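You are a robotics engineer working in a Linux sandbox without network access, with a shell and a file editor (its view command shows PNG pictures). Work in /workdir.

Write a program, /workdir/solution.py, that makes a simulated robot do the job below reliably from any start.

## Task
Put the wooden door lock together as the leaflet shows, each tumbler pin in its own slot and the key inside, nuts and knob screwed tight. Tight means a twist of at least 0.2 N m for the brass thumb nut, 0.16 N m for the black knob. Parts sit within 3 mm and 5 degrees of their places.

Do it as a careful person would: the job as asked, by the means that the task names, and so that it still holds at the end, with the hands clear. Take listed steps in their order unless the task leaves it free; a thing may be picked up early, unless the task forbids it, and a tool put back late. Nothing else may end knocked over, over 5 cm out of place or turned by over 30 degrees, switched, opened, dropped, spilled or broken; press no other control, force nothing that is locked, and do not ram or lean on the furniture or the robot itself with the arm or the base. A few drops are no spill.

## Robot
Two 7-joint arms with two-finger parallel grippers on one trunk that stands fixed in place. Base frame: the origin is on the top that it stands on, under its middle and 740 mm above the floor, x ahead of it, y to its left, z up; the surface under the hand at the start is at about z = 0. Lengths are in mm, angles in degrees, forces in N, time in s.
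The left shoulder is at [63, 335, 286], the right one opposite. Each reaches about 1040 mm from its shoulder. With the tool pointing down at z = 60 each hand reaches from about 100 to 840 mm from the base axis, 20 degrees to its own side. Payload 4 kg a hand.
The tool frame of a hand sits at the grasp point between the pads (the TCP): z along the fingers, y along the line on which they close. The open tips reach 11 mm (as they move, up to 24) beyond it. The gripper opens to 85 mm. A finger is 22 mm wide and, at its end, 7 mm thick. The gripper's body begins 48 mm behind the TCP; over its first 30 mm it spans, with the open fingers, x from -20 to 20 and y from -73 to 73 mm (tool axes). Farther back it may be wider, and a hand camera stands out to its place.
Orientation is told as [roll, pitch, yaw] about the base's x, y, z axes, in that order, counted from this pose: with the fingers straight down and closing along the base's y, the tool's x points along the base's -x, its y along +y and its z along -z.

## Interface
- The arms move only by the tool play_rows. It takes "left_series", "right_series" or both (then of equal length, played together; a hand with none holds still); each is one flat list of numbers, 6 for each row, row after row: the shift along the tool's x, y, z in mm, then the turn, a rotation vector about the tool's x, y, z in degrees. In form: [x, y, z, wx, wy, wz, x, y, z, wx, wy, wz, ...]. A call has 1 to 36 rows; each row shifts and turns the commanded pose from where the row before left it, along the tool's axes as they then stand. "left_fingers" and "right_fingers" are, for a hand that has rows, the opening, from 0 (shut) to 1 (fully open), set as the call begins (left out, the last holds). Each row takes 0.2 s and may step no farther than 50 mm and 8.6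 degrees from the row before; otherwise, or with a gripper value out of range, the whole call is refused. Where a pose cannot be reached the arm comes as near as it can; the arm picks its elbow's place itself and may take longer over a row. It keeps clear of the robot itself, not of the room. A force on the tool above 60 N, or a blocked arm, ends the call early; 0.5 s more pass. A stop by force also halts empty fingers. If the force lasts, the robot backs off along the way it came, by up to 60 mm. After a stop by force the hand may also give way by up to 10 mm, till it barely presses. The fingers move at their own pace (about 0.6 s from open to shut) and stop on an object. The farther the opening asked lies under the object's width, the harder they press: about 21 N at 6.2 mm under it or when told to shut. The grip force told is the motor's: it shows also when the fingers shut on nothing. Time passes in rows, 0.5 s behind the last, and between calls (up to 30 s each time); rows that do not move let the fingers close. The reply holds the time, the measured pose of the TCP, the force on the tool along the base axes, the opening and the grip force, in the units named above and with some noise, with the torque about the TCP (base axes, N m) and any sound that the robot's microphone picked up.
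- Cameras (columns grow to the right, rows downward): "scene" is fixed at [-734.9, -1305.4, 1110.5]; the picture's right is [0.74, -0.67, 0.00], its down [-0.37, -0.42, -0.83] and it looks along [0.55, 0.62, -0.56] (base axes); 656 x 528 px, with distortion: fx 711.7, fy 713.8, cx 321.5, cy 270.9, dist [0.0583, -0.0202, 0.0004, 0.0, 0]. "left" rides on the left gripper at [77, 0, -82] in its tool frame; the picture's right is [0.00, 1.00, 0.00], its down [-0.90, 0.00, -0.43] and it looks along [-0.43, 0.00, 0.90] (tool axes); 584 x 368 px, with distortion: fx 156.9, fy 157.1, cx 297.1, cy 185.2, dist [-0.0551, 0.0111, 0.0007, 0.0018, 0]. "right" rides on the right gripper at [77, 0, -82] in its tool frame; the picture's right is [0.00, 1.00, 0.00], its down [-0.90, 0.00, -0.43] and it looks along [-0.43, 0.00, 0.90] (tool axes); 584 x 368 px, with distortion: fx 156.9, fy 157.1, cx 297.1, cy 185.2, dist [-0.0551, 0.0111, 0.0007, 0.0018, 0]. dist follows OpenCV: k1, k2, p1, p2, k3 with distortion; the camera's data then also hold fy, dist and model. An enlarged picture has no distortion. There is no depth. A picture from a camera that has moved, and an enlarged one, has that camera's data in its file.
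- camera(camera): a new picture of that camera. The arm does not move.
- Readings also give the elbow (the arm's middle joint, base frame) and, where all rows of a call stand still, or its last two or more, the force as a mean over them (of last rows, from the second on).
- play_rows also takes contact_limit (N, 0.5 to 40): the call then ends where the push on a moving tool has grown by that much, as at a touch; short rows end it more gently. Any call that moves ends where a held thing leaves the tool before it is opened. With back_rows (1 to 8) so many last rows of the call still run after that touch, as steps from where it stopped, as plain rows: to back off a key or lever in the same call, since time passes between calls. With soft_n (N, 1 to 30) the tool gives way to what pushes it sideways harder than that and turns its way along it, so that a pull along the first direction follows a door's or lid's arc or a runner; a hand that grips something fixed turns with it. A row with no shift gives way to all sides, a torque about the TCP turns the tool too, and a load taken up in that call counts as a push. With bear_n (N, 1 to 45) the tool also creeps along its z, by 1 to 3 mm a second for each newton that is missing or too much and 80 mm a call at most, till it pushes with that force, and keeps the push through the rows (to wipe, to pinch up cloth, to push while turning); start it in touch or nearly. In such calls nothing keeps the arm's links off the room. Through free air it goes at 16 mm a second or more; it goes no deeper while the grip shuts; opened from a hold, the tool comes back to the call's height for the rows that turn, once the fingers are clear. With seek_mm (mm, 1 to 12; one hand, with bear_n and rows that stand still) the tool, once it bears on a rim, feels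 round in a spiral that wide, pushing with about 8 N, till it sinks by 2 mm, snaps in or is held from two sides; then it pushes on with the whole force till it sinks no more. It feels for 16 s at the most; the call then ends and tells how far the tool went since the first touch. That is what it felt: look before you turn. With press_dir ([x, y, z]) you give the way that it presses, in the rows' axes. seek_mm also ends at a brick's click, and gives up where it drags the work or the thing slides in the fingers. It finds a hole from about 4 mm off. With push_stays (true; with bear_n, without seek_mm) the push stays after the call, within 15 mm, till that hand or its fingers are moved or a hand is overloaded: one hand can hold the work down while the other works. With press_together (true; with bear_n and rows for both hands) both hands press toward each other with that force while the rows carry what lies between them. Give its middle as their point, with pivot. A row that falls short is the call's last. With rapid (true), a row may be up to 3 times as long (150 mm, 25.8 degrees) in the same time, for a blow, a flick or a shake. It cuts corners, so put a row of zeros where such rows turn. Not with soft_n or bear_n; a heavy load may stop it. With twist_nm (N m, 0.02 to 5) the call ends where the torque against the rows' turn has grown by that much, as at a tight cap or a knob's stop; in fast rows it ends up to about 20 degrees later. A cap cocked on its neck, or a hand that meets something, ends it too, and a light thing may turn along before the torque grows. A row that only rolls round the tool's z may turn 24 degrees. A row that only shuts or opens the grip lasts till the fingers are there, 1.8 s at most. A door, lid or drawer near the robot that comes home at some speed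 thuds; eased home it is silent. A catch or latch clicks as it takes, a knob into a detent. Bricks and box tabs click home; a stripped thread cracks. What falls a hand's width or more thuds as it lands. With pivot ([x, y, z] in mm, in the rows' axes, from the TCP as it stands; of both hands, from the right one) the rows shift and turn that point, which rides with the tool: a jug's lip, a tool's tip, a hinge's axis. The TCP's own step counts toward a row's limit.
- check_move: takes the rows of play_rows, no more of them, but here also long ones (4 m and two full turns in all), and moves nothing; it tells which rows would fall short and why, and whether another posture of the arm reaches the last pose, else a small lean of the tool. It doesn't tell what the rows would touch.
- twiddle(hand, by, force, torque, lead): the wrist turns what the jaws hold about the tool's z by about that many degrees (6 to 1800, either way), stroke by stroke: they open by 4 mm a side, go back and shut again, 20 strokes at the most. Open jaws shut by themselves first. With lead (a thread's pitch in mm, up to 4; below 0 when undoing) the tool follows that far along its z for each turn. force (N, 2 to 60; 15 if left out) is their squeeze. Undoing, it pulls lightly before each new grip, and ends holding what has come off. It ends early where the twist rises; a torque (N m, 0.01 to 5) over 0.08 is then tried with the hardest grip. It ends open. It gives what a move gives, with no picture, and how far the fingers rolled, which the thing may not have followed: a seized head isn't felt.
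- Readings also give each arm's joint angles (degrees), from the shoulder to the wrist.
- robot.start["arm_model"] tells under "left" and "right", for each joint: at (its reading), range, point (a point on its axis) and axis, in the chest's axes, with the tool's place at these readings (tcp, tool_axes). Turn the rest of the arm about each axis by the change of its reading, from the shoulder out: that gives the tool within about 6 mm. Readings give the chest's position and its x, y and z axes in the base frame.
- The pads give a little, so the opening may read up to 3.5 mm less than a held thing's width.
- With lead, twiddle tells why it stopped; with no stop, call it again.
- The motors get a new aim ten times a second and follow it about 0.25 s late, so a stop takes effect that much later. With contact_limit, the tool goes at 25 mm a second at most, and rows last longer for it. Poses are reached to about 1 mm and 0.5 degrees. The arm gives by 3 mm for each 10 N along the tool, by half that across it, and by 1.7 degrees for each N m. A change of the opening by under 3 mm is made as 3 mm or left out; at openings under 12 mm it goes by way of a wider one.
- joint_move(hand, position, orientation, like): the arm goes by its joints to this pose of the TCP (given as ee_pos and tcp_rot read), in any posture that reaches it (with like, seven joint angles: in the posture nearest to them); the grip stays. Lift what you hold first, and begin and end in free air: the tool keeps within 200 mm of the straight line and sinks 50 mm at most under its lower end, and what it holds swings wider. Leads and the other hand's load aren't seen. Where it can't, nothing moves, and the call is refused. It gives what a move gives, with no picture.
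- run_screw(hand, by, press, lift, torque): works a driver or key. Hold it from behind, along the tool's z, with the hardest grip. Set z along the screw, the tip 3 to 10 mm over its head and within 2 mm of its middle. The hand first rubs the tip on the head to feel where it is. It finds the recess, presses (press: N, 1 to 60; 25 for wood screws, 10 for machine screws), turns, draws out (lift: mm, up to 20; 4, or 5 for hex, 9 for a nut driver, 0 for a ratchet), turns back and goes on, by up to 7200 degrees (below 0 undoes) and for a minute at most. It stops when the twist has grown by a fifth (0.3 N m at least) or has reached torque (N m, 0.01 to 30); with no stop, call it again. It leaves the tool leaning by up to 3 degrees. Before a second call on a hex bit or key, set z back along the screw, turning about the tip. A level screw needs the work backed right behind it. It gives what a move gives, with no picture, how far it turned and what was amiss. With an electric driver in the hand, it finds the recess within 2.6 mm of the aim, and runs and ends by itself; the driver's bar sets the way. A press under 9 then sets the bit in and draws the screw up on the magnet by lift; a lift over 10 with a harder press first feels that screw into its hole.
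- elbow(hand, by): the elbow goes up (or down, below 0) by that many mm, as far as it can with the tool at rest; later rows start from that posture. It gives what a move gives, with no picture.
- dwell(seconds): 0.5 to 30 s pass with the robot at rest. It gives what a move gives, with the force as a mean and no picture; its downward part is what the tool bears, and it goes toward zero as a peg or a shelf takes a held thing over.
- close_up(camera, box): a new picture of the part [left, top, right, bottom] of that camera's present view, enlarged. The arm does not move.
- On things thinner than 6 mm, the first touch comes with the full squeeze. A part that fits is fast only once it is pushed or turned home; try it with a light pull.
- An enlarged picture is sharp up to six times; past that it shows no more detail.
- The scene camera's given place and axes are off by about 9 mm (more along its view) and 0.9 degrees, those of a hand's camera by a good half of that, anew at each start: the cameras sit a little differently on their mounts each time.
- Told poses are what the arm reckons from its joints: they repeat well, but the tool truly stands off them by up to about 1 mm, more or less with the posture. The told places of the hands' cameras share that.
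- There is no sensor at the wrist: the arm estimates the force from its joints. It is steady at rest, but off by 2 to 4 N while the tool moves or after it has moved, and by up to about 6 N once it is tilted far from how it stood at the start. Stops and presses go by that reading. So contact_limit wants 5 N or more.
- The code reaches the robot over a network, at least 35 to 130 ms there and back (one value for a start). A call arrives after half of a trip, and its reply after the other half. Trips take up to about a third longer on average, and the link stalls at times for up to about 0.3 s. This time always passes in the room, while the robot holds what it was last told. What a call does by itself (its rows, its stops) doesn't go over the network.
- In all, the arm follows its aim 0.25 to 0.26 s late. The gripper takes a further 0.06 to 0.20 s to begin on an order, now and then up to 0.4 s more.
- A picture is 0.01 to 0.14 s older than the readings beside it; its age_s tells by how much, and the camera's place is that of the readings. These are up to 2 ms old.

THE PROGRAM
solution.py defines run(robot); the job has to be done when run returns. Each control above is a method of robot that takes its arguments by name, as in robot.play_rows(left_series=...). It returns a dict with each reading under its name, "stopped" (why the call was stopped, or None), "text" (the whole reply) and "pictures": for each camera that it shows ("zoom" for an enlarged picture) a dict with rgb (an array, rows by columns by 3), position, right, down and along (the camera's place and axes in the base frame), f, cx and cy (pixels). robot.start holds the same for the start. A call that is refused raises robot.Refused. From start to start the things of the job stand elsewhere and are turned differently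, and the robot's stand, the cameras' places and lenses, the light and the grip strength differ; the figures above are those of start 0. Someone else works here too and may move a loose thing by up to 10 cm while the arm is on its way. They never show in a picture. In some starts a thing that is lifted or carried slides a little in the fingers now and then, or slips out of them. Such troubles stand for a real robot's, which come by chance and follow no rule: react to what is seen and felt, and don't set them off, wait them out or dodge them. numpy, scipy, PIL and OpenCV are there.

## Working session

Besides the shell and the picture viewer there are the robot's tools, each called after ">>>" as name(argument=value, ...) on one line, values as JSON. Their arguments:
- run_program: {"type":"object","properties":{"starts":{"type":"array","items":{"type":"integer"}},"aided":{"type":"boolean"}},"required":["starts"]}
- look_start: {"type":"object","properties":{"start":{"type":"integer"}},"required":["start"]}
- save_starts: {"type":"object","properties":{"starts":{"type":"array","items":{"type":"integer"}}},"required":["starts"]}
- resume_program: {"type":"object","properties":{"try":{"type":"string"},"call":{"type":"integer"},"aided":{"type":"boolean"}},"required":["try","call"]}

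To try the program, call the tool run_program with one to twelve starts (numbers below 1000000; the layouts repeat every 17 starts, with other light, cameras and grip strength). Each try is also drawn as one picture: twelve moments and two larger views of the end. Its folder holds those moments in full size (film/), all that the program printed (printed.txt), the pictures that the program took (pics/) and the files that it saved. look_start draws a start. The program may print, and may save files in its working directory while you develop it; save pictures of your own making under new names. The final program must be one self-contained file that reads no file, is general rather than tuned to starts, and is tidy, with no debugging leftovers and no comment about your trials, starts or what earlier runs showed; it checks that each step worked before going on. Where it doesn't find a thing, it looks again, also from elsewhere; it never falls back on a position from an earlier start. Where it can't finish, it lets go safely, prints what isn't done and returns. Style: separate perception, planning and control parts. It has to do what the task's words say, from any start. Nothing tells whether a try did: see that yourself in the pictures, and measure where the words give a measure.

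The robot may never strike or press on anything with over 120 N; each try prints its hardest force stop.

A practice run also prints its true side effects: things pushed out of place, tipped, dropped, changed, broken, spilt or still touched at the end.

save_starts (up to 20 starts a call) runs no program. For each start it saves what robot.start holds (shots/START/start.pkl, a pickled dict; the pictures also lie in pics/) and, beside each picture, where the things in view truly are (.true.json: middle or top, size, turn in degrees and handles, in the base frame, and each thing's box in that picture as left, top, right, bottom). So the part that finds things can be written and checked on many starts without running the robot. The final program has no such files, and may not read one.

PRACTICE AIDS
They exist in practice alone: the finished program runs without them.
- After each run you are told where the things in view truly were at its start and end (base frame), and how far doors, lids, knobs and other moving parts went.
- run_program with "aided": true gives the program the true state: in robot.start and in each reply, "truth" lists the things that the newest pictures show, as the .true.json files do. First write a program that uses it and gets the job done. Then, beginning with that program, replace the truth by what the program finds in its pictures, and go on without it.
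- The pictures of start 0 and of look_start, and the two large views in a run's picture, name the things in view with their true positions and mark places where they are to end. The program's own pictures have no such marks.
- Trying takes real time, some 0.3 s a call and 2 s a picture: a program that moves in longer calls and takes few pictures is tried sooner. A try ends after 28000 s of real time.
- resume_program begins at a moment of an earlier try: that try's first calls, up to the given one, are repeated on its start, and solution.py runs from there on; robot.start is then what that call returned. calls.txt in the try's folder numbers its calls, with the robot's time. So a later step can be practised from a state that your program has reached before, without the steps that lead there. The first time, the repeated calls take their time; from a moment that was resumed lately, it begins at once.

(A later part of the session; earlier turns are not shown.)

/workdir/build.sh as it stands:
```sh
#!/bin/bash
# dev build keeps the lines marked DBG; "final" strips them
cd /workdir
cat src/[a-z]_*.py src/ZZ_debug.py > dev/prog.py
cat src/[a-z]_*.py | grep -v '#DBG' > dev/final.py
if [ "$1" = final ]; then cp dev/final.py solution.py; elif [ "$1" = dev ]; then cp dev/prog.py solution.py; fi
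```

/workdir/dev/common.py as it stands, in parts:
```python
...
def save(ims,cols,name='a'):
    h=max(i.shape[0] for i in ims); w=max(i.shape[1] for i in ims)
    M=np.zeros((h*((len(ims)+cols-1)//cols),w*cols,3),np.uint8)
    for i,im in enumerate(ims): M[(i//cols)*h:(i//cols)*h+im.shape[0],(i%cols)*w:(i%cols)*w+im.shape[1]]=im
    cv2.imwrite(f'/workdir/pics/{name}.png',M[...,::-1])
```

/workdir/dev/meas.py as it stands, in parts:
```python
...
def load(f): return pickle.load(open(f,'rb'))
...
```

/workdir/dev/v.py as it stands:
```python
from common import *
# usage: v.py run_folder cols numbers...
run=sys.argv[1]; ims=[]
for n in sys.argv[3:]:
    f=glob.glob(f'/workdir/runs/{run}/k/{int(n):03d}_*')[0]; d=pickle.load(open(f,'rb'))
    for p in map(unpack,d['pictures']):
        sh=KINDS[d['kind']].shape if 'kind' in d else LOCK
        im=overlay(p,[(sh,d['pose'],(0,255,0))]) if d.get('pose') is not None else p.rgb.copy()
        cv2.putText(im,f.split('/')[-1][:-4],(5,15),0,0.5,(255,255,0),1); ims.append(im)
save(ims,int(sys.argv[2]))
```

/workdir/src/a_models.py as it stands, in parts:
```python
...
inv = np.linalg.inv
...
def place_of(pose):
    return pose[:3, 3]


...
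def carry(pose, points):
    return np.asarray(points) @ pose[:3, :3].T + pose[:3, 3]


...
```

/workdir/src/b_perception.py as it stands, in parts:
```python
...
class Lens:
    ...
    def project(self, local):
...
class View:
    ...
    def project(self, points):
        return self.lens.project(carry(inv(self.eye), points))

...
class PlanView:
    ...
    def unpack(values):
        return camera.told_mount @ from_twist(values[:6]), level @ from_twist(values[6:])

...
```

```bash
cd /workdir; cat src/e_job.py
```

```text
# ======================================================================================
# The job
# ======================================================================================

class Job:
    def __init__(self, robot):
        self.link = Link(robot)
        _LINK[:] = [self.link]  #DBG
        self.arms = {side: Arm(self.link, side) for side in ("left", "right")}
        self.lock = self.leaflet = self.survey = None
        self.parts = [Part(seat.kind) for kind in KINDS.values() for seat in SEATS if seat.kind is kind]
        self.parks, self.bench = {}, []

    # ---- the room ----

    def other(self, arm):
        return next(other for other in self.arms.values() if other is not arm)

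    def bodies(self, but=None):
        """The lock and the parts whose places are known."""
        parts = [(part.kind.shape, part.pose) for part in self.parts if part.pose is not None and part is not but]
        return parts + [(LOCK, self.lock)] * (self.lock is not None)

    def fixtures(self):
        if self.leaflet is None:
            return []
        wall = carry(inv(self.lock), place_of(self.leaflet))[1] + LEAFLET_DEPTH
        return [(LEAFLET, self.leaflet), (Shape(boxes=[(-3e3, 3e3, wall, 3e3, 0, 3e3)]), self.lock)]

    def room(self, arm, but=None, parked=True):
        other = self.other(arm)
        tool, links = other.kinematics.links(self.parks[other] if parked and other in self.parks else other.joints)
        other_links = np.r_[links, carry(tool, [(0, 0, -100), (70, 0, -120), (0, 0, -30)])]
        return Room(arm.kinematics, self.bodies(but) + self.fixtures(), other_links)

    def travel(self, arm, joints, tool=None, load=None):
        """Take the arm to a posture along a clear way."""
        if tool is not None:
            joints = arm.kinematics.follow(joints, tool)
        for _ in range(3):
            for way in self.room(arm, parked=False).routes(arm.joints, joints, arm.opening, load):
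                if not arm.swing_to(way[0], tool if len(way) == 1 else None):
                    continue
                if all(arm.swing_to(stop, tool if stop is way[-1] else None) for stop in way[1:]):
                    return
                break
            else:
                break
        raise Setback(f"the {arm.side} arm finds no clear way")

    def park(self, arm):
        if np.abs(arm.joints - self.parks[arm])[:6].max() > 8:
            self.travel(arm, np.r_[self.parks[arm][:6], np.clip(arm.joints[6], -100, 100)])

    # ---- getting to know the place ----

    def get_bearings(self):
        arms = list(self.arms.values())
        pictures = [Picture(self.link.robot.start["pictures"][arm.side], arm.camera, place_of(arm.tool), arm.opening)
                    for arm in arms]
        seen = []
        for arm, picture in zip(arms, pictures):
            rough = find_lock([picture])
            if rough:
                seen.append(find_lock([arm.picture(carry(rough.pose, 1.3 * LOCK.corners))]))
        seen = best_of(filter(None, seen))
        note("lock", show(seen.pose), seen.support)  #DBG
        self.lock = levelled(seen.pose)
        self.leaflet = find_leaflet(pictures, self.lock)
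        for arm in arms:
            self.parks[arm] = self.room(arm).parking(carry(self.lock, LOCK.corners))

    def calibrate(self, arm):
        """Measure where the camera sits on the hand, by looking at the lock from several sides."""
        self.park(self.other(arm))
        room, target, views = self.room(arm), carry(self.lock, LOCK.middle), []
        wrists = np.sign(arm.joints[6]) * np.array([135, 45, -45, -135])
        for wrist, distance, aside in zip(wrists, (290, 240, 290, 240), (90, -90, -90, 90)):
            options = [joints for yaw in range(0, 360, 20)
                       for _, joints in room.viewpoints(target, distance, arm.joints, [yaw], aside)[:1]]
            self.travel(arm, min(options, key=lambda joints: abs(joints[6] - wrist)))
            picture = arm.picture(carry(self.lock, 1.1 * LOCK.corners))
            seen = find_lock([picture])
            if seen:
                seen = fit(LOCK, seen.pose, [picture], UNBOUND)
                if seen.support > SURE:
                    views.append((picture, seen.pose))
        arm.camera.mount, self.lock, misfit = solve_mount(arm.camera, views)
        note("mount", show(inv(arm.camera.told_mount) @ arm.camera.mount), show(self.lock), misfit)  #DBG

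    def look_over(self, spots, half, distance):
        """Close-ups of squares of the bench around the spots."""
        pictures, spots = [], list(spots)
        square = grid([-half, 0, half], [-half, 0, half], [0]) @ self.lock[:3, :3].T
        while spots:
            options = [(cost + 6 * (np.abs(arm.joints - self.parks[arm])[:6].max() < 8), i, arm, joints)
                       for i, spot in enumerate(spots) for arm in self.arms.values()
                       for cost, joints in self.room(arm).viewpoints(spot, distance, arm.joints)[:1]]
            if not options:
                break
            _, i, arm, joints = min(options, key=lambda option: option[0])
            self.park(self.other(arm))
            self.travel(arm, joints)
            view = View(arm.camera, arm.tool, arm.opening)
            seen = [k for k, spot in enumerate(spots) if k == i or (
                norm(spot[:2] - view.eye[:2, 3]) < 0.75 * distance and view.shows(spot + 0.9 * square).all())]
            pictures += [arm.picture(spots[k] + square) for k in seen]
            spots = [spot for k, spot in enumerate(spots) if k not in seen]
        return pictures

    def take_stock(self, pictures, low, high, cell):
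        """Bring what is known of the loose parts up to date from pictures of a stretch of the bench."""
        plan = PlanView(pictures, self.lock, low, high, cell, [(LOCK, self.lock)] + self.fixtures() + TRUNK)
        keep("stock", pictures, lock=self.lock, leaflet=self.leaflet, low=low, high=high, cell=cell)  #DBG
        loose = [part for part in self.parts if part.seat is None]
        for part in loose:
            seen = part.pose is not None and judge(part.kind, part.pose, plan, plan.covers + self.bodies(part))
            if seen and seen.support < LIKELY:
                note("gone", part.kind.name, seen.support)  #DBG
                part.pose = None
        for part in loose:
            if part.pose is None:
                seen = best_of(find_parts(part.kind, plan, self.bodies(), 6))
                if seen: note("stock", part.kind.name, show(seen.pose), seen.support)  #DBG
                if seen and seen.support > LIKELY:
                    part.pose = levelled(seen.pose)
                    self.bench.append(carry(part.pose, part.kind.shape.corners)[:, :2])
        return plan

    def survey_bench(self, offset):
        spots = grid([-560, -280, 0, 290], [-110, 180], [0]) + (*offset, 0)
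        self.survey = self.take_stock(self.look_over(carry(self.lock, spots), 175, 400), (-720, -300), (470, 400), 2.0)

    def look_around(self, place):
        local = carry(inv(self.lock), place)[:2]
        self.take_stock(self.look_over([place * (1, 1, 0)], 170, 300), local - 220, local + 220, 2.0)

    def find(self, kind):
        """The loose parts of a kind whose places are known, after as many looks as that takes."""
        for offset in ((0, 0), (-110, -70), (110, 70), None):
            parts = [part for part in self.parts if part.kind is kind and part.seat is None and part.pose is not None]
            if parts:
                return parts
            if offset:
                self.survey_bench(offset)
        raise Setback(f"the {kind.name} is nowhere to be seen")

    def free_places(self, part):
        """Poses on bare bench where a part could be set down, those near the lock first."""
        bench = Delaunay(np.concatenate(self.bench + [carry(self.lock, LOCK.corners)[:, :2]]))
        spots = carry(self.lock, sorted(grid(np.arange(-520, 421, 30), np.arange(-210, 271, 30), [0]), key=norm))
        spots = spots[bench.find_simplex(spots[:, :2]) >= 0]
        things, places = self.bodies(part) + self.fixtures() + TRUNK, []
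        for spot, yaw in itertools.product(spots, [0] if part.kind.turns == ROUND else range(0, 360, 45)):
            pose = shift(*spot) @ spin(Z, heading(self.lock) + yaw)
            points = carry(pose, part.kind.shape.skin)
            if (bench.find_simplex(points[:, :2]) >= 0).all() and clearance(points * (1, 1, 0) + 40 * Z, []) >= 40:
                if min(shape.distance(carry(inv(at), points)).min() for shape, at in things) > 40:
                    places.append(pose)
        return places

    def plan(self, seat):
        planners = [Planner({side: self.room(arm, part) for side, arm in self.arms.items()},
                            {side: arm.joints for side, arm in self.arms.items()}, part, seat, self.lock)
                    for part in self.find(seat.kind)]
        for way in (Planner.direct, lambda planner: planner.relay(self.free_places(planner.part)), Planner.skewed):
            options = list(filter(None, map(way, planners)))
            if options:
                return min(options, key=lambda option: option.cost)
        raise Setback(f"no hand gets at the {seat.kind.name}")

    # ---- handling a part ----

    def check_resting(self, arm, part):
        """Look at a part that the hand is about to take. Gives how it has shifted from where it was known."""
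        kind, known = part.kind, part.pose
        picture = arm.picture(carry(known, kind.shape.middle + grid(*((-size, size) for size in kind.shape.high - kind.shape.middle + 12))))
        seen = sight_resting(kind, known, [picture], self.bodies(part) + TRUNK)
        note("resting", kind.name, show(inv(known) @ seen.pose), seen.support)  #DBG
        keep("resting", [picture], kind=kind.name, guess=known, pose=seen.pose)  #DBG
        if seen.support < LIKELY:
            raise Missing(place_of(known))
        part.pose = levelled(seen.pose)
        return part.pose @ inv(known)

    def check_held(self, arm, part, held, covers=()):
        """Look at the part in the hand. Gives its pose in the tool's frame."""
        picture = arm.picture(carry(arm.tool @ held, near_tool(part.kind.shape, held, 110)))
        seen = sight_held(part.kind, picture.tool @ held, [picture], covers)
        note("held", part.kind.name, show(shift(0, 0, -18) @ inv(picture.tool) @ seen.pose @ inv(held) @ shift(0, 0, 18)), seen.support, arm.opening)  #DBG
        keep("held", [picture], kind=part.kind.name, guess=picture.tool @ held, pose=seen.pose)  #DBG
        if seen.support < LIKELY:
            raise Setback(f"the {part.kind.name} can't be made out in the hand")
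        return inv(picture.tool) @ seen.pose

    def check_lock(self, arm, point, covers):
        """Where the lock stands as this arm reckons in its present posture, above all around a point."""
        picture = arm.picture(point + grid((-75, 75), (-75, 75), (-20, 0)))
        seated = [(part.kind.shape, part.pose) for part in self.parts if part.seat]
        seen = fit(LOCK, self.lock, [picture], FIXED, (2.5, 1.5, 0.8, 0.5), seated + covers,
                   shift(*point) @ spin(Z, heading(self.lock)))
        note("lockfit", show(inv(self.lock) @ seen.pose), seen.support)  #DBG
        keep("lockfit", [picture], guess=self.lock, pose=seen.pose, covers=[(s.boxes, s.drums, p) for s, p in seated + covers])  #DBG
        return seen.pose if seen.support > LIKELY else self.lock

    def take(self, arm, transfer):
        """Pick the part up. Gives its pose in the tool's frame, or None if it lies otherwise than planned."""
        part, pick = transfer.part, transfer.pick
        tool = pick.pose @ pick.hold
        self.park(self.other(arm))
        self.travel(arm, pick.posture, lifted(tool, pick.rise))
        arm.set_fingers(pick.opening)
        moved = self.check_resting(arm, part)
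        if norm(place_of(moved @ tool) - place_of(tool)) > 6 or abs(heading(moved)) > 6:
            return None
        tool = moved @ tool
        arm.move(lifted(tool, 36))
        if arm.feel(tool):
            raise Setback(f"the fingers met something on their way to the {part.kind.name}")
        moved = self.check_resting(arm, part)
        if norm(place_of(moved @ tool) - place_of(tool)) > 3 or abs(heading(moved)) > 4:
            arm.move(lifted(tool, pick.rise))
            return None
        arm.set_fingers(0)
        note("gripped", arm.opening, arm.reading("gripper_force"))  #DBG
        if not arm.holds(transfer.grip.width):
            raise Setback(f"the fingers didn't close on the {part.kind.name}")
        self.check_held(arm, part, inv(pick.hold))  #DBG
        part.pose = None
        arm.move(lifted(tool, pick.rise), 20)
        return self.check_held(arm, part, inv(pick.hold))

    def bring(self, arm, transfer, held):
        """Carry the part over the place where it is to go."""
        put = transfer.put
        self.travel(arm, put.posture, lifted(put.pose @ inv(held), put.rise), carry(held, transfer.part.kind.shape.skin))

    def let_go(self, arm, access, pose):
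        arm.move(lifted(arm.aim, max(0.0, arm.tool[2, 3] - arm.aim[2, 3])))
        arm.set_fingers(access.opening)
        arm.move(lifted(arm.aim, 14), 5)
        arm.move(lifted(arm.aim, access.rise - 14), 20)

    def set_down(self, arm, transfer, held):
        part, put = transfer.part, transfer.put
        held = self.check_held(arm, part, held)
        tool = put.pose @ inv(held)
        arm.move(lifted(tool, 38))
        if arm.feel(lifted(tool, 5)):
            raise Setback(f"something lies where the {part.kind.name} was to be set down")
        arm.feel(lifted(tool, -2), 1.5)
        self.let_go(arm, put, put.pose)
        part.pose = put.pose

    def insert(self, arm, transfer, held):
        """Lower the held part into its seat, or onto its stud. Gives the seat's pose as this arm reckons."""
        part, seat = transfer.part, transfer.seat
        local = inv(self.lock) @ transfer.put.pose
        depth = seat.rim - local[2, 3]
        for attempt in range(4):
            for height in (depth + 4, depth + 3):
                held = self.check_held(arm, part, held)
                lock = self.check_lock(arm, place_of(arm.tool) * (1, 1, 0) + seat.rim * Z, [(part.kind.shape, arm.tool @ held)])
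                tool = lock @ local @ inv(held)
                note("off", show(inv(lock @ local) @ arm.tool @ held))  #DBG
                arm.move(lifted(tool, height), 15)
            touched = arm.feel(lifted(tool, 4), 2.5) or arm.feel(lifted(tool, -2), 1.5)
            note("down", touched, show(inv(lock @ local) @ arm.tool @ held), arm.reading("wrist_force"))  #DBG
            held = self.check_held(arm, part, held, self.bodies())
            error = inv(lock @ local) @ arm.tool @ held
            note("seated", show(error))  #DBG
            if error[2, 3] < (depth - 2 if seat.thread else 1.5) and lean(error) < 3:
                return lock @ local
            arm.move(lifted(arm.aim, depth + 12 - error[2, 3]), 10)
        raise Setback(f"the {part.kind.name} doesn't go in")

    def screw(self, arm, transfer, goal):
        """Turn the held part down its stud, stroke by stroke, till it is tight."""
        part, thread, put = transfer.part, transfer.seat.thread, transfer.put
        point, (back, forth) = place_of(goal), put.sweep
        seated = shift(*point) @ spin(Z, heading(put.pose)) @ put.hold
        stroke, height, turned = forth, arm.aim[2, 3] - seated[2, 3], 0
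        while turned < 16 * 360:
            sink = min(thread.pitch * stroke / 360, max(height, 0))
            stopped = arm.turn(point, stroke, sink, twist_nm=thread.twist)
            turned, height = turned + stroke, height - sink
            if stopped:
                self.link.call("dwell", seconds=0.6); note("rest", arm.reading("ft_torque"))  #DBG
                note("tight?", turned, height)  #DBG
                arm.turn(point, 35)
                self.link.call("dwell", seconds=0.6); note("over", arm.reading("ft_torque"))  #DBG
                arm.set_fingers(put.opening)
                note("open", arm.reading("ft_torque"))  #DBG
                return
            arm.set_fingers(put.opening)
            arm.move(lifted(about(point, -forth) @ seated, height))
            stroke = back + forth
            arm.turn(point, -stroke)
            arm.set_fingers(0)
        raise Setback(f"the {part.kind.name} doesn't get tight")

    def check_seated(self, arm, part, seat, goal):
        picture = arm.picture(carry(goal, 1.2 * part.kind.shape.corners))
        seen = fit(part.kind.shape, goal, [picture], (3, 3, 3, 2, 2, 3), covers=self.bodies(part))
        note("CHECK", part.kind.name, show(inv(goal) @ seen.pose), seen.support)  #DBG
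        keep("check", [picture], kind=part.kind.name, guess=goal, pose=seen.pose)  #DBG
        part.pose, part.seat = self.lock @ seat.pose, seat

    def carry_out(self, arm, transfer):
        held = self.take(arm, transfer)
        if held is None:
            return
        self.bring(arm, transfer, held)
        if transfer.seat is None:
            return self.set_down(arm, transfer, held)
        goal = self.insert(arm, transfer, held)
        if transfer.seat.thread:
            self.screw(arm, transfer, goal)
        self.let_go(arm, transfer.put, goal)
        self.check_seated(arm, transfer.part, transfer.seat, goal)

    def fill(self, seat):
        for _ in range(10):
            transfer = self.plan(seat)
            arm, part = self.arms[transfer.side], transfer.part
            note("PLAN", part.kind.name, transfer.side, "relay" * (transfer.seat is None), "tilt", lean(transfer.pick.hold), transfer.cost, transfer.pick.opening, transfer.put.opening, transfer.put.sweep)  #DBG
            try:
                self.carry_out(arm, transfer)
            except Setback as trouble:
                note("SETBACK", trouble, show(arm.tool), arm.opening)  #DBG
                if arm.holds(transfer.grip.width):
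                    raise
                place = place_of(arm.tool if part.pose is None else part.pose)
                arm.move(lifted(arm.aim, max(0, 110 - arm.aim[2, 3])))
                arm.set_fingers(85)
                self.look_around(place)
                if part.pose is None: raise Setback("lost")  #DBG
            if part.seat:
                return
        raise Setback(f"the {seat.kind.name} isn't in")


class Missing(Setback):
    """A part isn't where it was last seen."""


def near_tool(shape, held, reach):
    points = shape.skin[norm(carry(held, shape.skin), axis=1) < reach]
    return grid(*zip(points.min(0) - 8, points.max(0) + 8))


def run(robot):
    job = Job(robot)
    try:
        job.get_bearings()
        for arm in job.arms.values():
            job.calibrate(arm)
        for seat in SEATS:
            job.fill(seat)
        for arm in job.arms.values():
            job.park(arm)
    except Setback as trouble:
        note("FAILED", trouble)  #DBG
        print(trouble)
```

```bash
cd /workdir; ls runs; ls runs/015_start7 runs/015_start7/k | head -150 | tr '\n' ' '; echo; cat runs/015_start7/log.txt | cut -c1-170 | tail -120; nproc; free -g
```

```text
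002_start1
003_start1
004_start0
005_start0
006_start0
007_start1
008_start0
009_start0
010_start0
011_start0
012_start0
012_start1
012_start4
013_start19
013_start20
013_start22
013_start23
013_start25
013_start26
013_start27
013_start28
013_start31
013_start32
014_start0
014_start1
014_start9
015_start0
015_start1
015_start12
015_start3
015_start7
015_start9
runs/015_start7: calls.txt film film.png k log.txt pics printed.txt solution.py  runs/015_start7/k: 001_stock.pkl 002_resting.pkl 003_resting.pkl 004_held.pkl 005_held.pkl 006_held.pkl 007_lockfit.pkl 008_held.pkl 009_lockfit.pkl 010_held.pkl 011_check.pkl 012_resting.pkl 013_resting.pkl 014_held.pkl 015_held.pkl 016_held.pkl 017_lockfit.pkl 018_held.pkl 019_lockfit.pkl 020_held.pkl 021_check.pkl 022_resting.pkl 023_resting.pkl 024_held.pkl 025_held.pkl 026_held.pkl 027_lockfit.pkl 028_held.pkl 029_lockfit.pkl 030_held.pkl 031_check.pkl 032_resting.pkl 033_resting.pkl 034_held.pkl 035_held.pkl 036_held.pkl 037_lockfit.pkl 038_held.pkl 039_lockfit.pkl 040_held.pkl 041_check.pkl 042_resting.pkl 043_resting.pkl 044_held.pkl 045_held.pkl 046_held.pkl 047_lockfit.pkl 048_held.pkl 049_lockfit.pkl 050_held.pkl 051_check.pkl 052_resting.pkl 053_resting.pkl 054_held.pkl 055_held.pkl 056_held.pkl 057_lockfit.pkl 058_held.pkl 059_lockfit.pkl 060_held.pkl 061_check.pkl 062_resting.pkl 063_resting.pkl 064_held.pkl 065_held.pkl 066_held.pkl 067_lockfit.pkl 068_held.pkl 069_lockfit.pkl 070_held.pkl 071_check.pkl 072_resting.pkl 073_resting.pkl 074_held.pkl 075_held.pkl 076_held.pkl 077_lockfit.pkl 078_held.pkl 079_lockfit.pkl 080_held.pkl 081_held.pkl 082_lockfit.pkl 083_held.pkl 084_lockfit.pkl 085_held.pkl 086_held.pkl 087_lockfit.pkl 088_held.pkl 089_lockfit.pkl 090_held.pkl 091_check.pkl 092_resting.pkl 093_resting.pkl 094_held.pkl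 095_held.pkl 096_held.pkl 097_lockfit.pkl 098_held.pkl 099_lockfit.pkl 100_held.pkl 101_check.pkl 102_resting.pkl 103_resting.pkl 104_held.pkl 105_held.pkl 106_held.pkl 107_lockfit.pkl 108_held.pkl 109_lockfit.pkl 110_held.pkl 111_held.pkl 112_lockfit.pkl 113_held.pkl 114_lockfit.pkl 115_held.pkl 116_check.pkl 117_resting.pkl 118_resting.pkl 119_held.pkl 120_held.pkl 121_held.pkl 122_lockfit.pkl 123_held.pkl 124_lockfit.pkl 125_held.pkl 126_check.pkl 127_resting.pkl 128_stock.pkl 129_resting.pkl 130_resting.pkl 131_held.pkl 132_held.pkl 133_held.pkl 134_lockfit.pkl 135_held.pkl 136_lockfit.pkl 137_held.pkl 138_held.pkl 139_lockfit.pkl 
  806.1 #493 held nut [0.01 0.22 -0.02 | 0.00 -0.07 -0.00] 1.0 23.9
  806.1 #493 kept 120_held
  810.2 #496 held nut [-0.02 0.02 -0.01 | -0.00 -0.05 0.00] 1.0 23.9
  810.2 #496 kept 121_held
  810.2 #497 lockfit [0.57 -0.60 -0.13 | -0.05 0.07 -0.19] 0.87
  810.2 #497 kept 122_lockfit
  810.2 #497 off [-0.16 -0.70 30.98 | 0.08 0.08 -0.02]
  811.5 #499 held nut [-0.00 0.01 -0.00 | -0.01 -0.05 -0.00] 0.98 23.9
  811.5 #499 kept 123_held
  811.5 #500 lockfit [0.50 -0.40 0.34 | 0.01 0.02 -0.17] 0.91
  811.5 #500 kept 124_lockfit
  811.5 #500 off [0.49 -0.01 15.16 | 0.01 -0.28 -0.04]
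  814.5 #502   play right stopped in row 6 (right hand): the force on the tool changed by as much as was asked; the commanded pose now lies on the row's line, as far alon
  814.5 #502 down True [0.61 0.30 5.66 | -0.09 0.22 -0.04] [-0.5, -1.4, 1.0]
  814.5 #503 held nut [-0.11 -0.01 -0.06 | 0.01 -0.08 0.00] 1.0 23.9
  814.5 #503 kept 125_held
  814.5 #503 seated [0.73 0.29 5.71 | -0.10 0.15 -0.04]
  818.1 #504   play right None [0.1, 2.0, -0.4] [0.13, -0.04, -0.08] 23.9
  828.6 #509   play right None [2.3, -0.3, 1.2] [0.02, -0.02, -0.05] 23.9
  841.0 #514   play right None [2.8, -0.5, -0.8] [-0.13, 0.16, -0.11] 23.9
  851.8 #519   play right None [2.8, -0.2, 1.0] [-0.07, 0.12, -0.16] 23.9
  864.0 #524   play right None [2.3, -3.5, 1.0] [0.18, 0.06, -0.09] 23.9
  875.9 #529   play right None [1.4, -1.0, 0.4] [0.09, 0.0, -0.09] 23.9
  886.2 #534   play right None [3.9, -0.8, 1.0] [0.05, 0.21, -0.04] 23.9
  896.3 #539   play right None [4.2, -5.2, 1.3] [0.26, 0.24, -0.02] 23.9
  910.1 #544   play right None [2.5, 0.6, 1.3] [0.06, 0.17, -0.03] 23.9
  922.9 #549   play right None [2.2, 2.7, 3.7] [0.08, 0.42, -0.09] 23.9
  931.3 #554   play right stopped in row 3 (right hand): the torque grew by the amount asked; the commanded pose is now the measured one [-0.9, -1.4, 2.2] [0.1, 0.11, -0.
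  932.4 #555 rest [0.28, 0.02, -0.01]
  932.4 #555 tight? 2520 0.0
  935.1 #557 over [0.05, 0.14, -0.1]
  936.1 #558 open [0.06, 0.24, -0.06]
  940.1 #563 CHECK nut [-0.29 1.32 -0.26 | 0.37 -0.13 -0.00] 0.98
  940.1 #563 kept 126_check
  940.1 #563 PLAN knob right  tilt 12.0 29.31 48 38 [108, 108]
  952.2 #567 resting knob [-2.32 -0.40 -0.77 | 0.02 -0.00 0.00] 0.64
  952.2 #567 kept 127_resting
  955.1 #569   play right stopped in row 6 (right hand): the force on the tool changed by as much as was asked; the commanded pose now lies on the row's line, as far alon
  955.1 #569 SETBACK the fingers met something on their way to the knob [574.00 197.80 56.00 | -120.84 121.05 12.70] 48.9
  959.6 #573 kept 128_stock
  959.6 #573 gone knob 0.07
  959.6 #573 stock knob [616.80 127.10 -0.00 | -0.07 0.01 -90.03] 0.56
  959.6 #573 PLAN knob right  tilt 12.0 30.07 48 38 [108, 108]
  977.8 #576 resting knob [-0.21 1.48 -0.38 | 0.05 -0.01 0.09] 0.61
  977.8 #576 kept 129_resting
  981.3 #579 resting knob [0.18 0.53 -0.44 | 0.01 -0.03 -0.18] 0.57
  981.3 #579 kept 130_resting
  982.8 #580 gripped 27.6 25.8
  982.8 #581 held knob [1.28 0.26 -1.35 | -0.04 2.14 0.02] 0.67 27.6
  982.8 #581 kept 131_held
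  984.6 #583 held knob [-0.12 0.24 -0.11 | -0.01 -0.05 0.01] 0.62 27.6
  984.6 #583 kept 132_held
  992.9 #586 held knob [1.52 -0.07 -1.28 | 0.06 1.13 -0.03] 0.56 27.6
  992.9 #586 kept 133_held
  992.9 #587 lockfit [-1.13 -0.32 0.28 | 0.01 0.01 -0.04] 0.6
  992.9 #587 kept 134_lockfit
  992.9 #587 off [-3.12 0.87 45.79 | 0.06 1.17 0.27]
  994.5 #589 held knob [0.08 0.01 -0.06 | -0.01 -0.01 0.01] 0.62 27.6
  994.5 #589 kept 135_held
  994.5 #590 lockfit [-0.50 -0.65 1.62 | 0.07 0.05 -0.01] 0.78
  994.5 #590 kept 136_lockfit
  994.5 #590 off [0.81 -0.99 14.86 | -0.26 -0.08 -0.16]
  997.2 #592   play right stopped in row 4 (right hand): the force on the tool changed by as much as was asked; the commanded pose now lies on the row's line, as far alon
  997.2 #592 down True [-0.66 -0.02 11.66 | -0.26 0.02 -0.16] [0.6, -1.4, 0.9]
  997.2 #593 held knob [0.02 0.03 -0.05 | -0.03 0.01 0.02] 0.62 27.6
  997.2 #593 kept 137_held
  997.2 #593 seated [-0.69 0.02 11.71 | -0.23 0.03 -0.17]
  998.8 #595 held knob [0.06 -0.04 -0.06 | 0.02 0.02 -0.02] 0.66 27.6
  998.8 #595 kept 138_held
  998.8 #596 lockfit [-0.24 -0.25 0.32 | 0.02 0.01 -0.06] 0.58
  998.8 #596 kept 139_lockfit
  998.8 #596 off [0.01 -0.11 24.91 | -0.31 0.08 -0.11]
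 1000.1 #598 held knob [0.04 0.04 -0.04 | -0.01 0.02 0.00] 0.62 27.6
 1000.1 #598 kept 140_held
 1000.1 #599 lockfit [-0.28 -0.59 1.65 | 0.07 0.05 -0.01] 0.82
 1000.1 #599 kept 141_lockfit
 1000.1 #599 off [0.42 -0.29 15.05 | -0.25 -0.04 -0.17]
 1002.7 #601   play right stopped in row 4 (right hand): the force on the tool changed by as much as was asked; the commanded pose now lies on the row's line, as far alon
 1002.7 #601 down True [-0.71 -0.16 11.55 | -0.25 0.06 -0.17] [0.0, -2.0, 1.9]
 1002.7 #602 held knob [0.02 -0.03 -0.03 | 0.00 0.02 -0.00] 0.63 27.6
 1002.7 #602 kept 142_held
 1002.7 #602 seated [-0.73 -0.19 11.57 | -0.25 0.08 -0.16]
 1004.3 #604 held knob [0.01 -0.02 -0.03 | 0.01 0.01 -0.01] 0.59 27.6
 1004.3 #604 kept 143_held
 1004.3 #605 lockfit [-0.41 -0.77 1.22 | 0.04 0.04 0.00] 0.78
 1004.3 #605 kept 144_lockfit
 1004.3 #605 off [0.21 0.16 24.30 | -0.28 0.02 -0.17]
 1005.5 #607 held knob [0.04 0.02 -0.03 | -0.01 0.00 0.01] 0.62 27.6
 1005.5 #607 kept 145_held
 1005.5 #608 lockfit [-0.39 -0.64 1.49 | 0.06 0.05 -0.05] 0.8
 1005.5 #608 kept 146_lockfit
 1005.5 #608 off [0.74 -0.07 15.87 | -0.25 -0.00 -0.12]
 1008.1 #610   play right stopped in row 4 (right hand): the force on the tool changed by as much as was asked; the commanded pose now lies on the row's line, as far alon
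 1008.1 #610 down True [-0.30 0.08 11.97 | -0.25 0.10 -0.12] [-0.2, -1.2, 2.5]
 1008.1 #611 held knob [0.02 -0.01 -0.02 | 0.01 0.02 -0.01] 0.62 27.6
 1008.1 #611 kept 147_held
 1008.1 #611 seated [-0.33 0.07 11.99 | -0.26 0.12 -0.12]
 1009.7 #613 held knob [0.01 -0.03 -0.02 | 0.02 -0.00 -0.01] 0.63 27.6
 1009.7 #613 kept 148_held
 1009.7 #614 lockfit [-0.35 -0.41 0.48 | 0.03 0.02 -0.04] 0.6
 1009.7 #614 kept 149_lockfit
 1009.7 #614 off [0.21 0.15 25.03 | -0.31 0.13 -0.12]
 1010.9 #616 held knob [0.01 0.04 -0.01 | -0.01 0.02 0.01] 0.63 27.6
 1010.9 #616 kept 150_held
 1010.9 #617 lockfit [-0.27 -0.41 1.62 | 0.07 0.05 -0.04] 0.83
 1010.9 #617 kept 151_lockfit
 1010.9 #617 off [0.37 0.01 14.39 | -0.27 0.02 -0.12]
 1013.8 #619   play right stopped in row 5 (right hand): the force on the tool changed by as much as was asked; the commanded pose now lies on the row's line, as far alon
 1013.8 #619 down True [-0.55 0.45 7.39 | -0.17 0.02 -0.20] [-0.3, -2.0, 1.5]
 1013.8 #620 held knob [0.01 -0.12 0.02 | -0.01 0.03 0.01] 0.58 27.6
 1013.8 #620 kept 152_held
 1013.8 #620 seated [-0.56 0.34 7.38 | -0.15 0.05 -0.21]
 1019.0 #621   play right None [0.6, -1.6, 2.0] [0.12, 0.3, -0.08] 27.6
 1031.1 #626   play right stopped in row 9 (right hand): the torque grew by the amount asked; the commanded pose is now the measured one [-0.7, -1.2, -1.6] [0.25, 0.16, -
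 1032.3 #627 rest [0.25, 0.13, -0.05]
 1032.3 #627 tight? 324 5.08
 1035.0 #629 over [-0.03, 0.35, -0.03]
 1035.9 #630 open [-0.01, 0.35, 0.0]
 1040.2 #635 CHECK knob [0.21 1.17 1.19 | 0.25 -0.92 0.00] 0.34
 1040.2 #635 kept 153_check
2
               total        used        free      shared  buff/cache   available
Mem:               3           0           3           0           0           3
Swap:              0           0           0
```

View /workdir/start0/pics/000_scene.png

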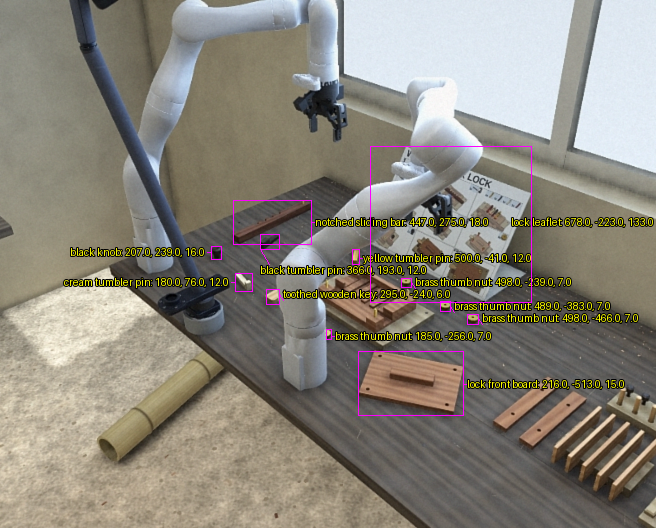

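```bash
cd /workdir/dev; ../build.sh; python v.py 015_start7 3 129 130 133 134 136 137 151 152 153; cat /workdir/shots/7/pics/000_scene.true.json | python -c "
import json,sys
for t in json.load(sys.stdin)['things']: print(t)"
```

```text
{'name': 'notched sliding bar', 'centre': [375.0, 155.0, 18.0], 'size': [300.0, 30.0, 35.0], 'yaw': 0.0, 'tilt': 0, 'foot_top_z': [0.0, 35.0], 'box': [170, 112, 255, 230]}
{'name': 'red tumbler pin', 'centre': [513.0, -111.0, 12.0], 'size': [14.0, 76.0, 24.0], 'yaw': -161.0, 'tilt': 0, 'foot_top_z': [0.0, 24.0], 'box': [328, 171, 361, 184]}
{'name': 'cream tumbler pin', 'centre': [352.0, 345.0, 12.0], 'size': [14.0, 76.0, 24.0], 'yaw': 63.0, 'tilt': 0, 'foot_top_z': [0.0, 24.0], 'box': [119, 128, 155, 152]}
{'name': 'black tumbler pin', 'centre': [357.0, 246.0, 12.0], 'size': [14.0, 76.0, 24.0], 'yaw': 85.0, 'tilt': 0, 'foot_top_z': [0.0, 24.0], 'box': [161, 144, 189, 174]}
{'name': 'yellow tumbler pin', 'centre': [201.0, -73.0, 12.0], 'size': [14.0, 76.0, 24.0], 'yaw': -105.0, 'tilt': 0, 'foot_top_z': [0.0, 24.0], 'box': [245, 270, 275, 300]}
{'name': 'toothed wooden key', 'centre': [284.0, 89.0, 6.0], 'size': [239.0, 52.0, 12.0], 'yaw': -4.0, 'tilt': 0, 'foot_top_z': [0.0, 12.0], 'box': [183, 176, 255, 267]}
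{'name': 'lock front board', 'centre': [326.0, -588.0, 15.0], 'size': [210.0, 150.0, 29.0], 'yaw': 170.0, 'tilt': 0, 'foot_top_z': [0.0, 29.0], 'box': [438, 295, 555, 418]}
{'name': 'brass thumb nut', 'centre': [499.0, -327.0, 7.0], 'size': [26.0, 26.0, 14.0], 'yaw': -19.0, 'tilt': 0, 'foot_top_z': [0.0, 14.0], 'box': [419, 222, 432, 234]}
{'name': 'brass thumb nut', 'centre': [476.0, -263.0, 7.0], 'size': [26.0, 26.0, 14.0], 'yaw': -178.0, 'tilt': 0, 'foot_top_z': [0.0, 14.0], 'box': [389, 217, 401, 229]}
{'name': 'brass thumb nut', 'centre': [571.0, -494.0, 7.0], 'size': [26.0, 26.0, 14.0], 'yaw': 99.0, 'tilt': 0, 'foot_top_z': [0.0, 14.0]}
{'name': 'brass thumb nut', 'centre': [558.0, -440.0, 7.0], 'size': [26.0, 26.0, 14.0], 'yaw': 49.0, 'tilt': 0, 'foot_top_z': [0.0, 14.0]}
{'name': 'black knob', 'centre': [574.0, 200.0, 16.0], 'size': [28.0, 28.0, 32.0], 'yaw': 150.0, 'tilt': 0, 'foot_top_z': [0.0, 32.0], 'box': [235, 83, 248, 99]}
{'name': 'lock leaflet', 'centre': [663.0, -160.0, 133.0], 'size': [420.0, 193.0, 265.0], 'yaw': -87.0, 'tilt': 0, 'foot_top_z': [0.0, 265.0], 'box': [296, -1, 534, 211]}
{'name': 'cover bead', 'centre': [345.0, -731.0, 6.0], 'size': [200.0, 32.0, 12.0], 'yaw': 0.0, 'tilt': 0, 'foot_top_z': [0.0, 12.0], 'box': [532, 337, 589, 429]}
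{'name': 'cover bead', 'centre': [345.0, -795.0, 6.0], 'size': [200.0, 32.0, 12.0], 'yaw': 0.0, 'tilt': 0, 'foot_top_z': [0.0, 12.0], 'box': [561, 352, 618, 446]}
```

View /workdir/pics/a.png

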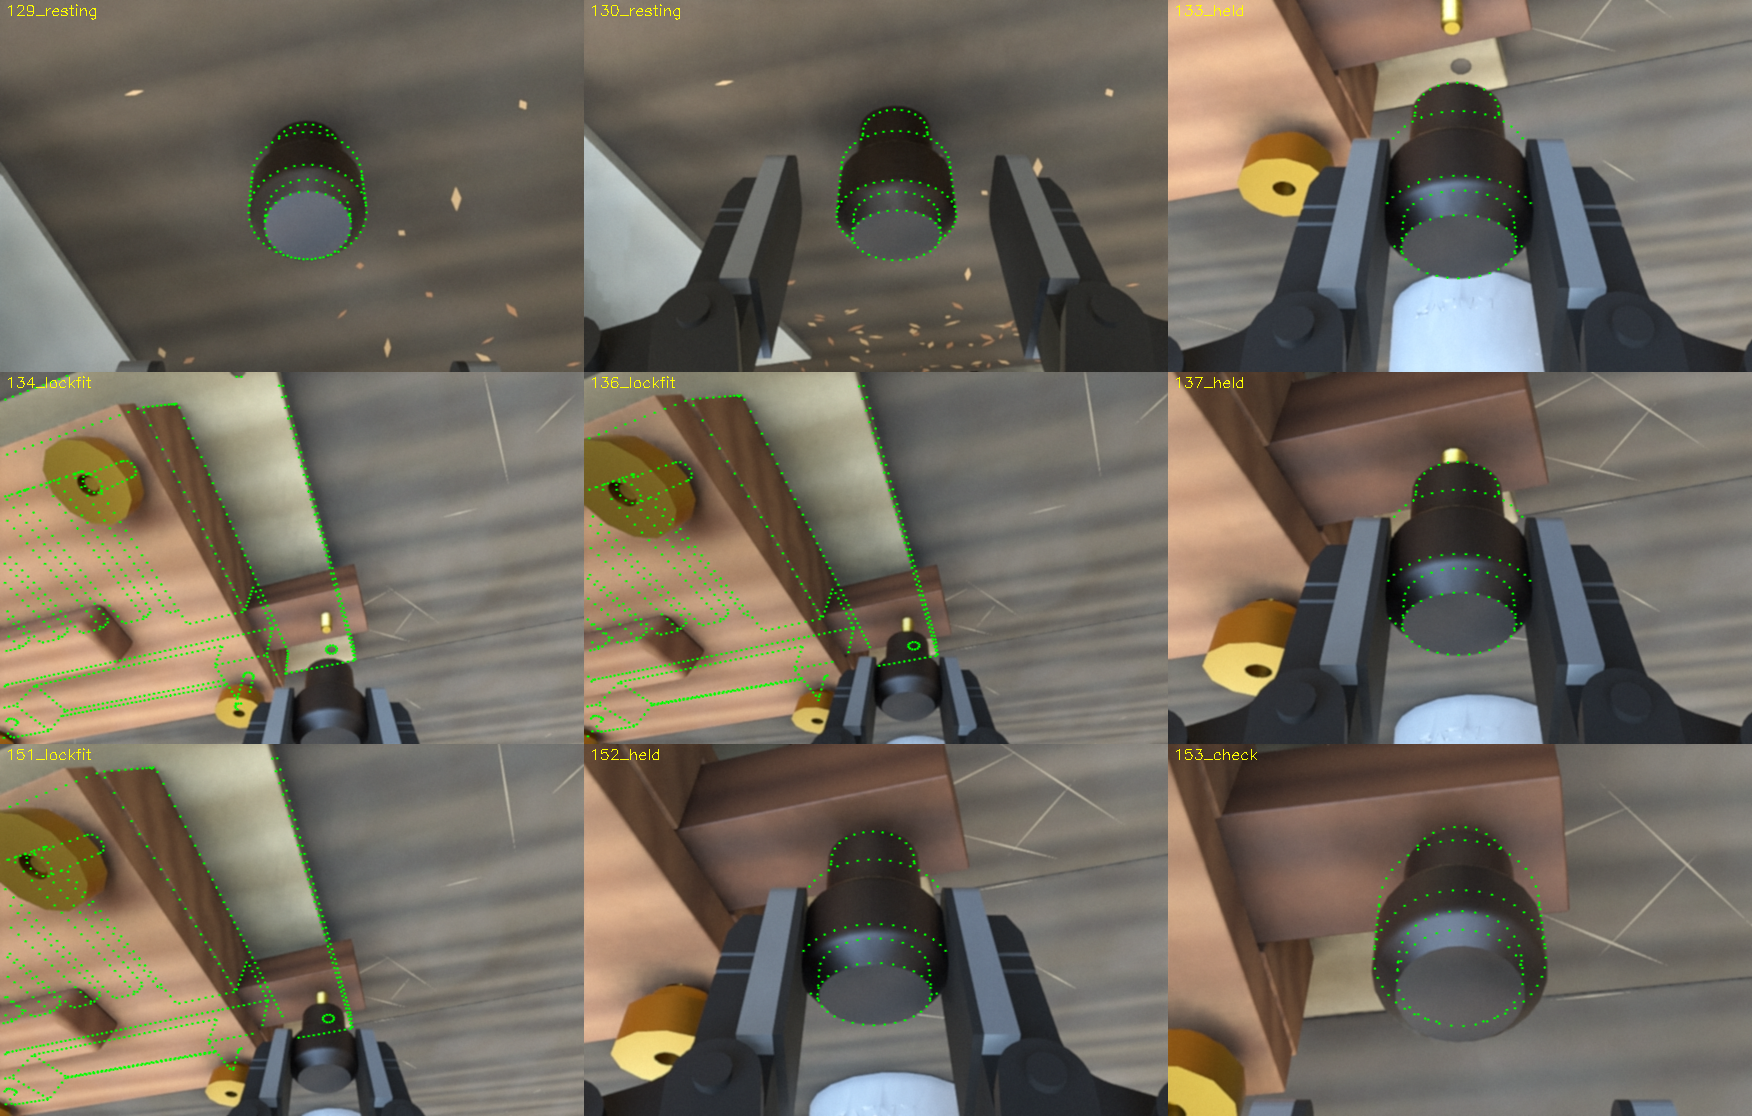

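```bash
cd /workdir/dev; cat > t_knob.py <<'E'
from common import *
ims=[]
for n in (130,133,137,153):
    d=pickle.load(open(glob.glob(f'/workdir/runs/015_start7/k/{n:03d}_*')[0],'rb')); p=unpack(d['pictures'][0])
    c=p.project(carry(d['pose'],[(0,0,16)]))[0].astype(int)
    im=p.rgb[max(0,c[1]-125):c[1]+125,c[0]-110:c[0]+110].astype(float)
    im=(np.clip(im/130,0,1)**0.7*255).astype(np.uint8)
    ims.append(cv2.resize(im,None,fx=2,fy=2,interpolation=cv2.INTER_CUBIC))
    print(carry(inv(d['pose']),place_of(p.eye)))
save(ims,4)
E
python t_knob.py
```

```text
[-22.77 -94.2   91.99]
[-95.9   -1.92  89.48]
[-95.77  -1.94  89.4 ]
[-94.37 -14.63 144.49]
```

View /workdir/pics/a.png

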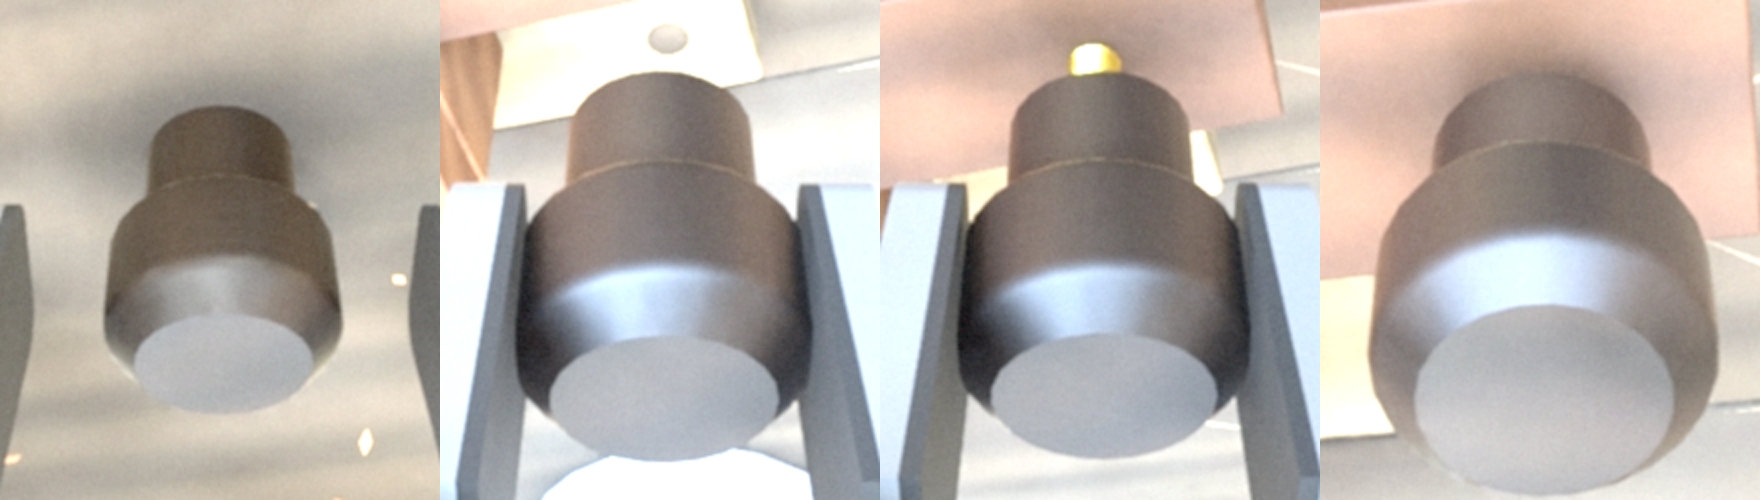

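```bash
cd /workdir/runs; grep -l twiddle */solution.py; for r in $(grep -l twiddle */solution.py | cut -d/ -f1); do echo == $r; grep -n twiddle $r/solution.py | cut -c1-200; grep -i -E "twiddle" $r/calls.txt | cut -c1-200 | head; grep -i -E "roll|twist|tight" $r/printed.txt | cut -c1-330 | head -12; done
```

```text
010_start0/solution.py
== 010_start0
36:        r=d.call('twiddle',hand='right',by=720,force=15,torque=0.3,lead=1.0); a.show(r,1); print(d.dt)
15 83.2 s twiddle
18 141.8 s twiddle
21 208.6 s twiddle
24 219.8 s twiddle
   TEXT ['time_s: 83.2', 'fingers rolled: 720.0', 'strokes: 5'] ['stopped', 'text', 'time_s', 'fingers rolled', 'strokes', 'truth', 'pictures']
   TEXT ['time_s: 141.8', 'fingers rolled: 720.0', 'strokes: 5'] ['stopped', 'text', 'time_s', 'fingers rolled', 'strokes', 'truth', 'pictures']
208.6 [404.3, -328.1, 86.5] [-1.0, -1.2, 44.9] F [-0.4, 0.8, 0.0] T [-0.16, 0.01, 0.16] w 36.4 0.1 j7 -99.2 the twist at the wrist rose to the torque asked for
   TEXT ['time_s: 208.6', 'fingers rolled: 694.0', 'strokes: 6', 'stopped: the twist at the wrist rose to the torque asked for'] ['stopped', 'text', 'time_s', 'fingers rolled', 'strokes', 'truth', 'pictures']
219.8 [404.5, -328.0, 86.3] [-0.8, -1.2, 43.4] F [-0.1, 0.5, -0.5] T [-0.19, -0.04, 0.11] w 36.4 0.0 j7 -100.4 the twist at the wrist rose to the torque asked for
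   TEXT ['time_s: 219.8', 'fingers rolled: 2.0', 'strokes: 2', 'stopped: the twist at the wrist rose to the torque asked for'] ['stopped', 'text', 'time_s', 'fingers rolled', 'strokes', 'truth', 'pictures']
```

```bash
cd /workdir/runs; grep -h -E "PLAN" 015_start7/log.txt 015_start9/log.txt | cut -c1-120; grep -E "left the tool|HEARD|SETBACK" 01[45]_*/log.txt | cut -c1-190
```

```text
   79.8 #36 PLAN bar left  tilt 0.0 3.03 50 40 None
  135.1 #62 PLAN red pin left  tilt 0.0 8.09 34 20 None
  163.2 #88 PLAN cream pin left  tilt 0.0 9.26 34 18 None
  194.1 #113 PLAN black pin left  tilt 0.0 8.07 34 18 None
  229.7 #138 PLAN yellow pin left  tilt 0.0 9.96 34 18 None
  258.1 #164 PLAN key left  tilt 12.0 7.53 54 44 None
  291.1 #190 PLAN front board right  tilt 0.0 3.7 45 35 None
  319.6 #216 PLAN nut right  tilt 0.0 18.2 45.5 35.5 [120, 120]
  475.3 #313 PLAN nut right  tilt 12.0 28.26 45.5 35.5 [84, 84]
  644.2 #394 PLAN nut right  tilt 0.0 17.95 45.5 35.5 [120, 120]
  794.9 #483 PLAN nut right  tilt 0.0 18.37 45.5 35.5 [120, 120]
  940.1 #563 PLAN knob right  tilt 12.0 29.31 48 38 [108, 108]
  959.6 #573 PLAN knob right  tilt 12.0 30.07 48 38 [108, 108]
   89.7 #35 PLAN bar left  tilt 0.0 2.65 50 40 None
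  143.7 #61 PLAN red pin left  tilt 0.0 8.36 34 20 None
  173.5 #87 PLAN cream pin left  tilt 0.0 7.06 34 18 None
  206.7 #113 PLAN black pin left  tilt 12.0 14.33 34 18 None
  240.1 #139 PLAN yellow pin left  tilt 0.0 8.6 34 18 None
  260.0 #154 PLAN yellow pin left  tilt 0.0 7.49 34 18 None
  295.1 #180 PLAN key left  tilt 0.0 6.46 54 44 None
  325.1 #206 PLAN front board right  tilt 0.0 6.46 45 35 None
  361.1 #233 PLAN nut right  tilt 0.0 17.89 45.5 35.5 [120, 120]
  506.3 #308 PLAN nut left  tilt 0.0 18.27 45.5 35.5 [120, 120]
  660.2 #384 PLAN nut right  tilt 0.0 18.41 45.5 35.5 [120, 120]
  773.9 #449 PLAN nut right  tilt 0.0 18.63 45.5 35.5 [120, 120]
  791.6 #463 PLAN nut right  tilt 0.0 18.22 45.5 35.5 [120, 120]
014_start0/log.txt:  153.7 #69   play left stopped in row 5 (left hand): the held thing left the tool; the commanded pose is now the measured one [0.2, 0.3, 0.4] [-0.07, -0.15, 0.04] 0.0
014_start0/log.txt:  153.7 #69 FAILED the left arm was stopped: stopped in row 5 (left hand): the held thing left the tool; the commanded pose is now the measured one
014_start9/log.txt:  189.4 #95 FAILED the left arm was stopped: stopped (left hand): the held thing left the tool; the commanded pose is now the measured one
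015_start0/log.txt:  127.7 #47 SETBACK the left arm was stopped: stopped (left hand): the held thing left the tool; the commanded pose is now the measured one [311.70 -245.80 128.60 | -128.2
015_start1/log.txt:  330.1 #202 SETBACK the fingers didn't close on the front board [924.10 -63.50 46.10 | 135.19 -51.40 71.51] 28.7
015_start1/log.txt:  348.5 #215 SETBACK the left arm was stopped: stopped in row 5 (left hand): the arm was blocked; the commanded pose is now the measured one [908.30 -58.20 53.70 | 133.31 
015_start12/log.txt:  226.7 #116 SETBACK [346.59 107.93   0.  ] [323.90 110.00 105.30 | 179.62 -8.00 -0.01] 34.1
015_start3/log.txt:  211.4 #100   HEARD heard: thud
015_start3/log.txt:  211.4 #100 SETBACK the left arm was stopped: stopped (left hand): the held thing left the tool; the commanded pose is now the measured one [463.10 -38.40 142.20 | -104.7
015_start7/log.txt:  955.1 #569 SETBACK the fingers met something on their way to the knob [574.00 197.80 56.00 | -120.84 121.05 12.70] 48.9
015_start9/log.txt:  255.5 #150 SETBACK the left arm was stopped: stopped (left hand): the held thing left the tool; the commanded pose is now the measured one [315.50 168.20 108.70 | -179.5
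015_start9/log.txt:  787.5 #459   play right stopped in row 5 (right hand): the held thing left the tool; the commanded pose is now the measured one [0.4, 0.0, -0.1] [0.05, 0.38, -0.08] 0.0
015_start9/log.txt:  787.5 #459 SETBACK the right arm was stopped: stopped in row 5 (right hand): the held thing left the tool; the commanded pose is now the measured one [496.30 -274.70 91.
015_start9/log.txt: 1083.3 #609 SETBACK the nut doesn't get tight [286.20 -51.60 86.00 | 23.65 178.41 0.31] 25.6
```

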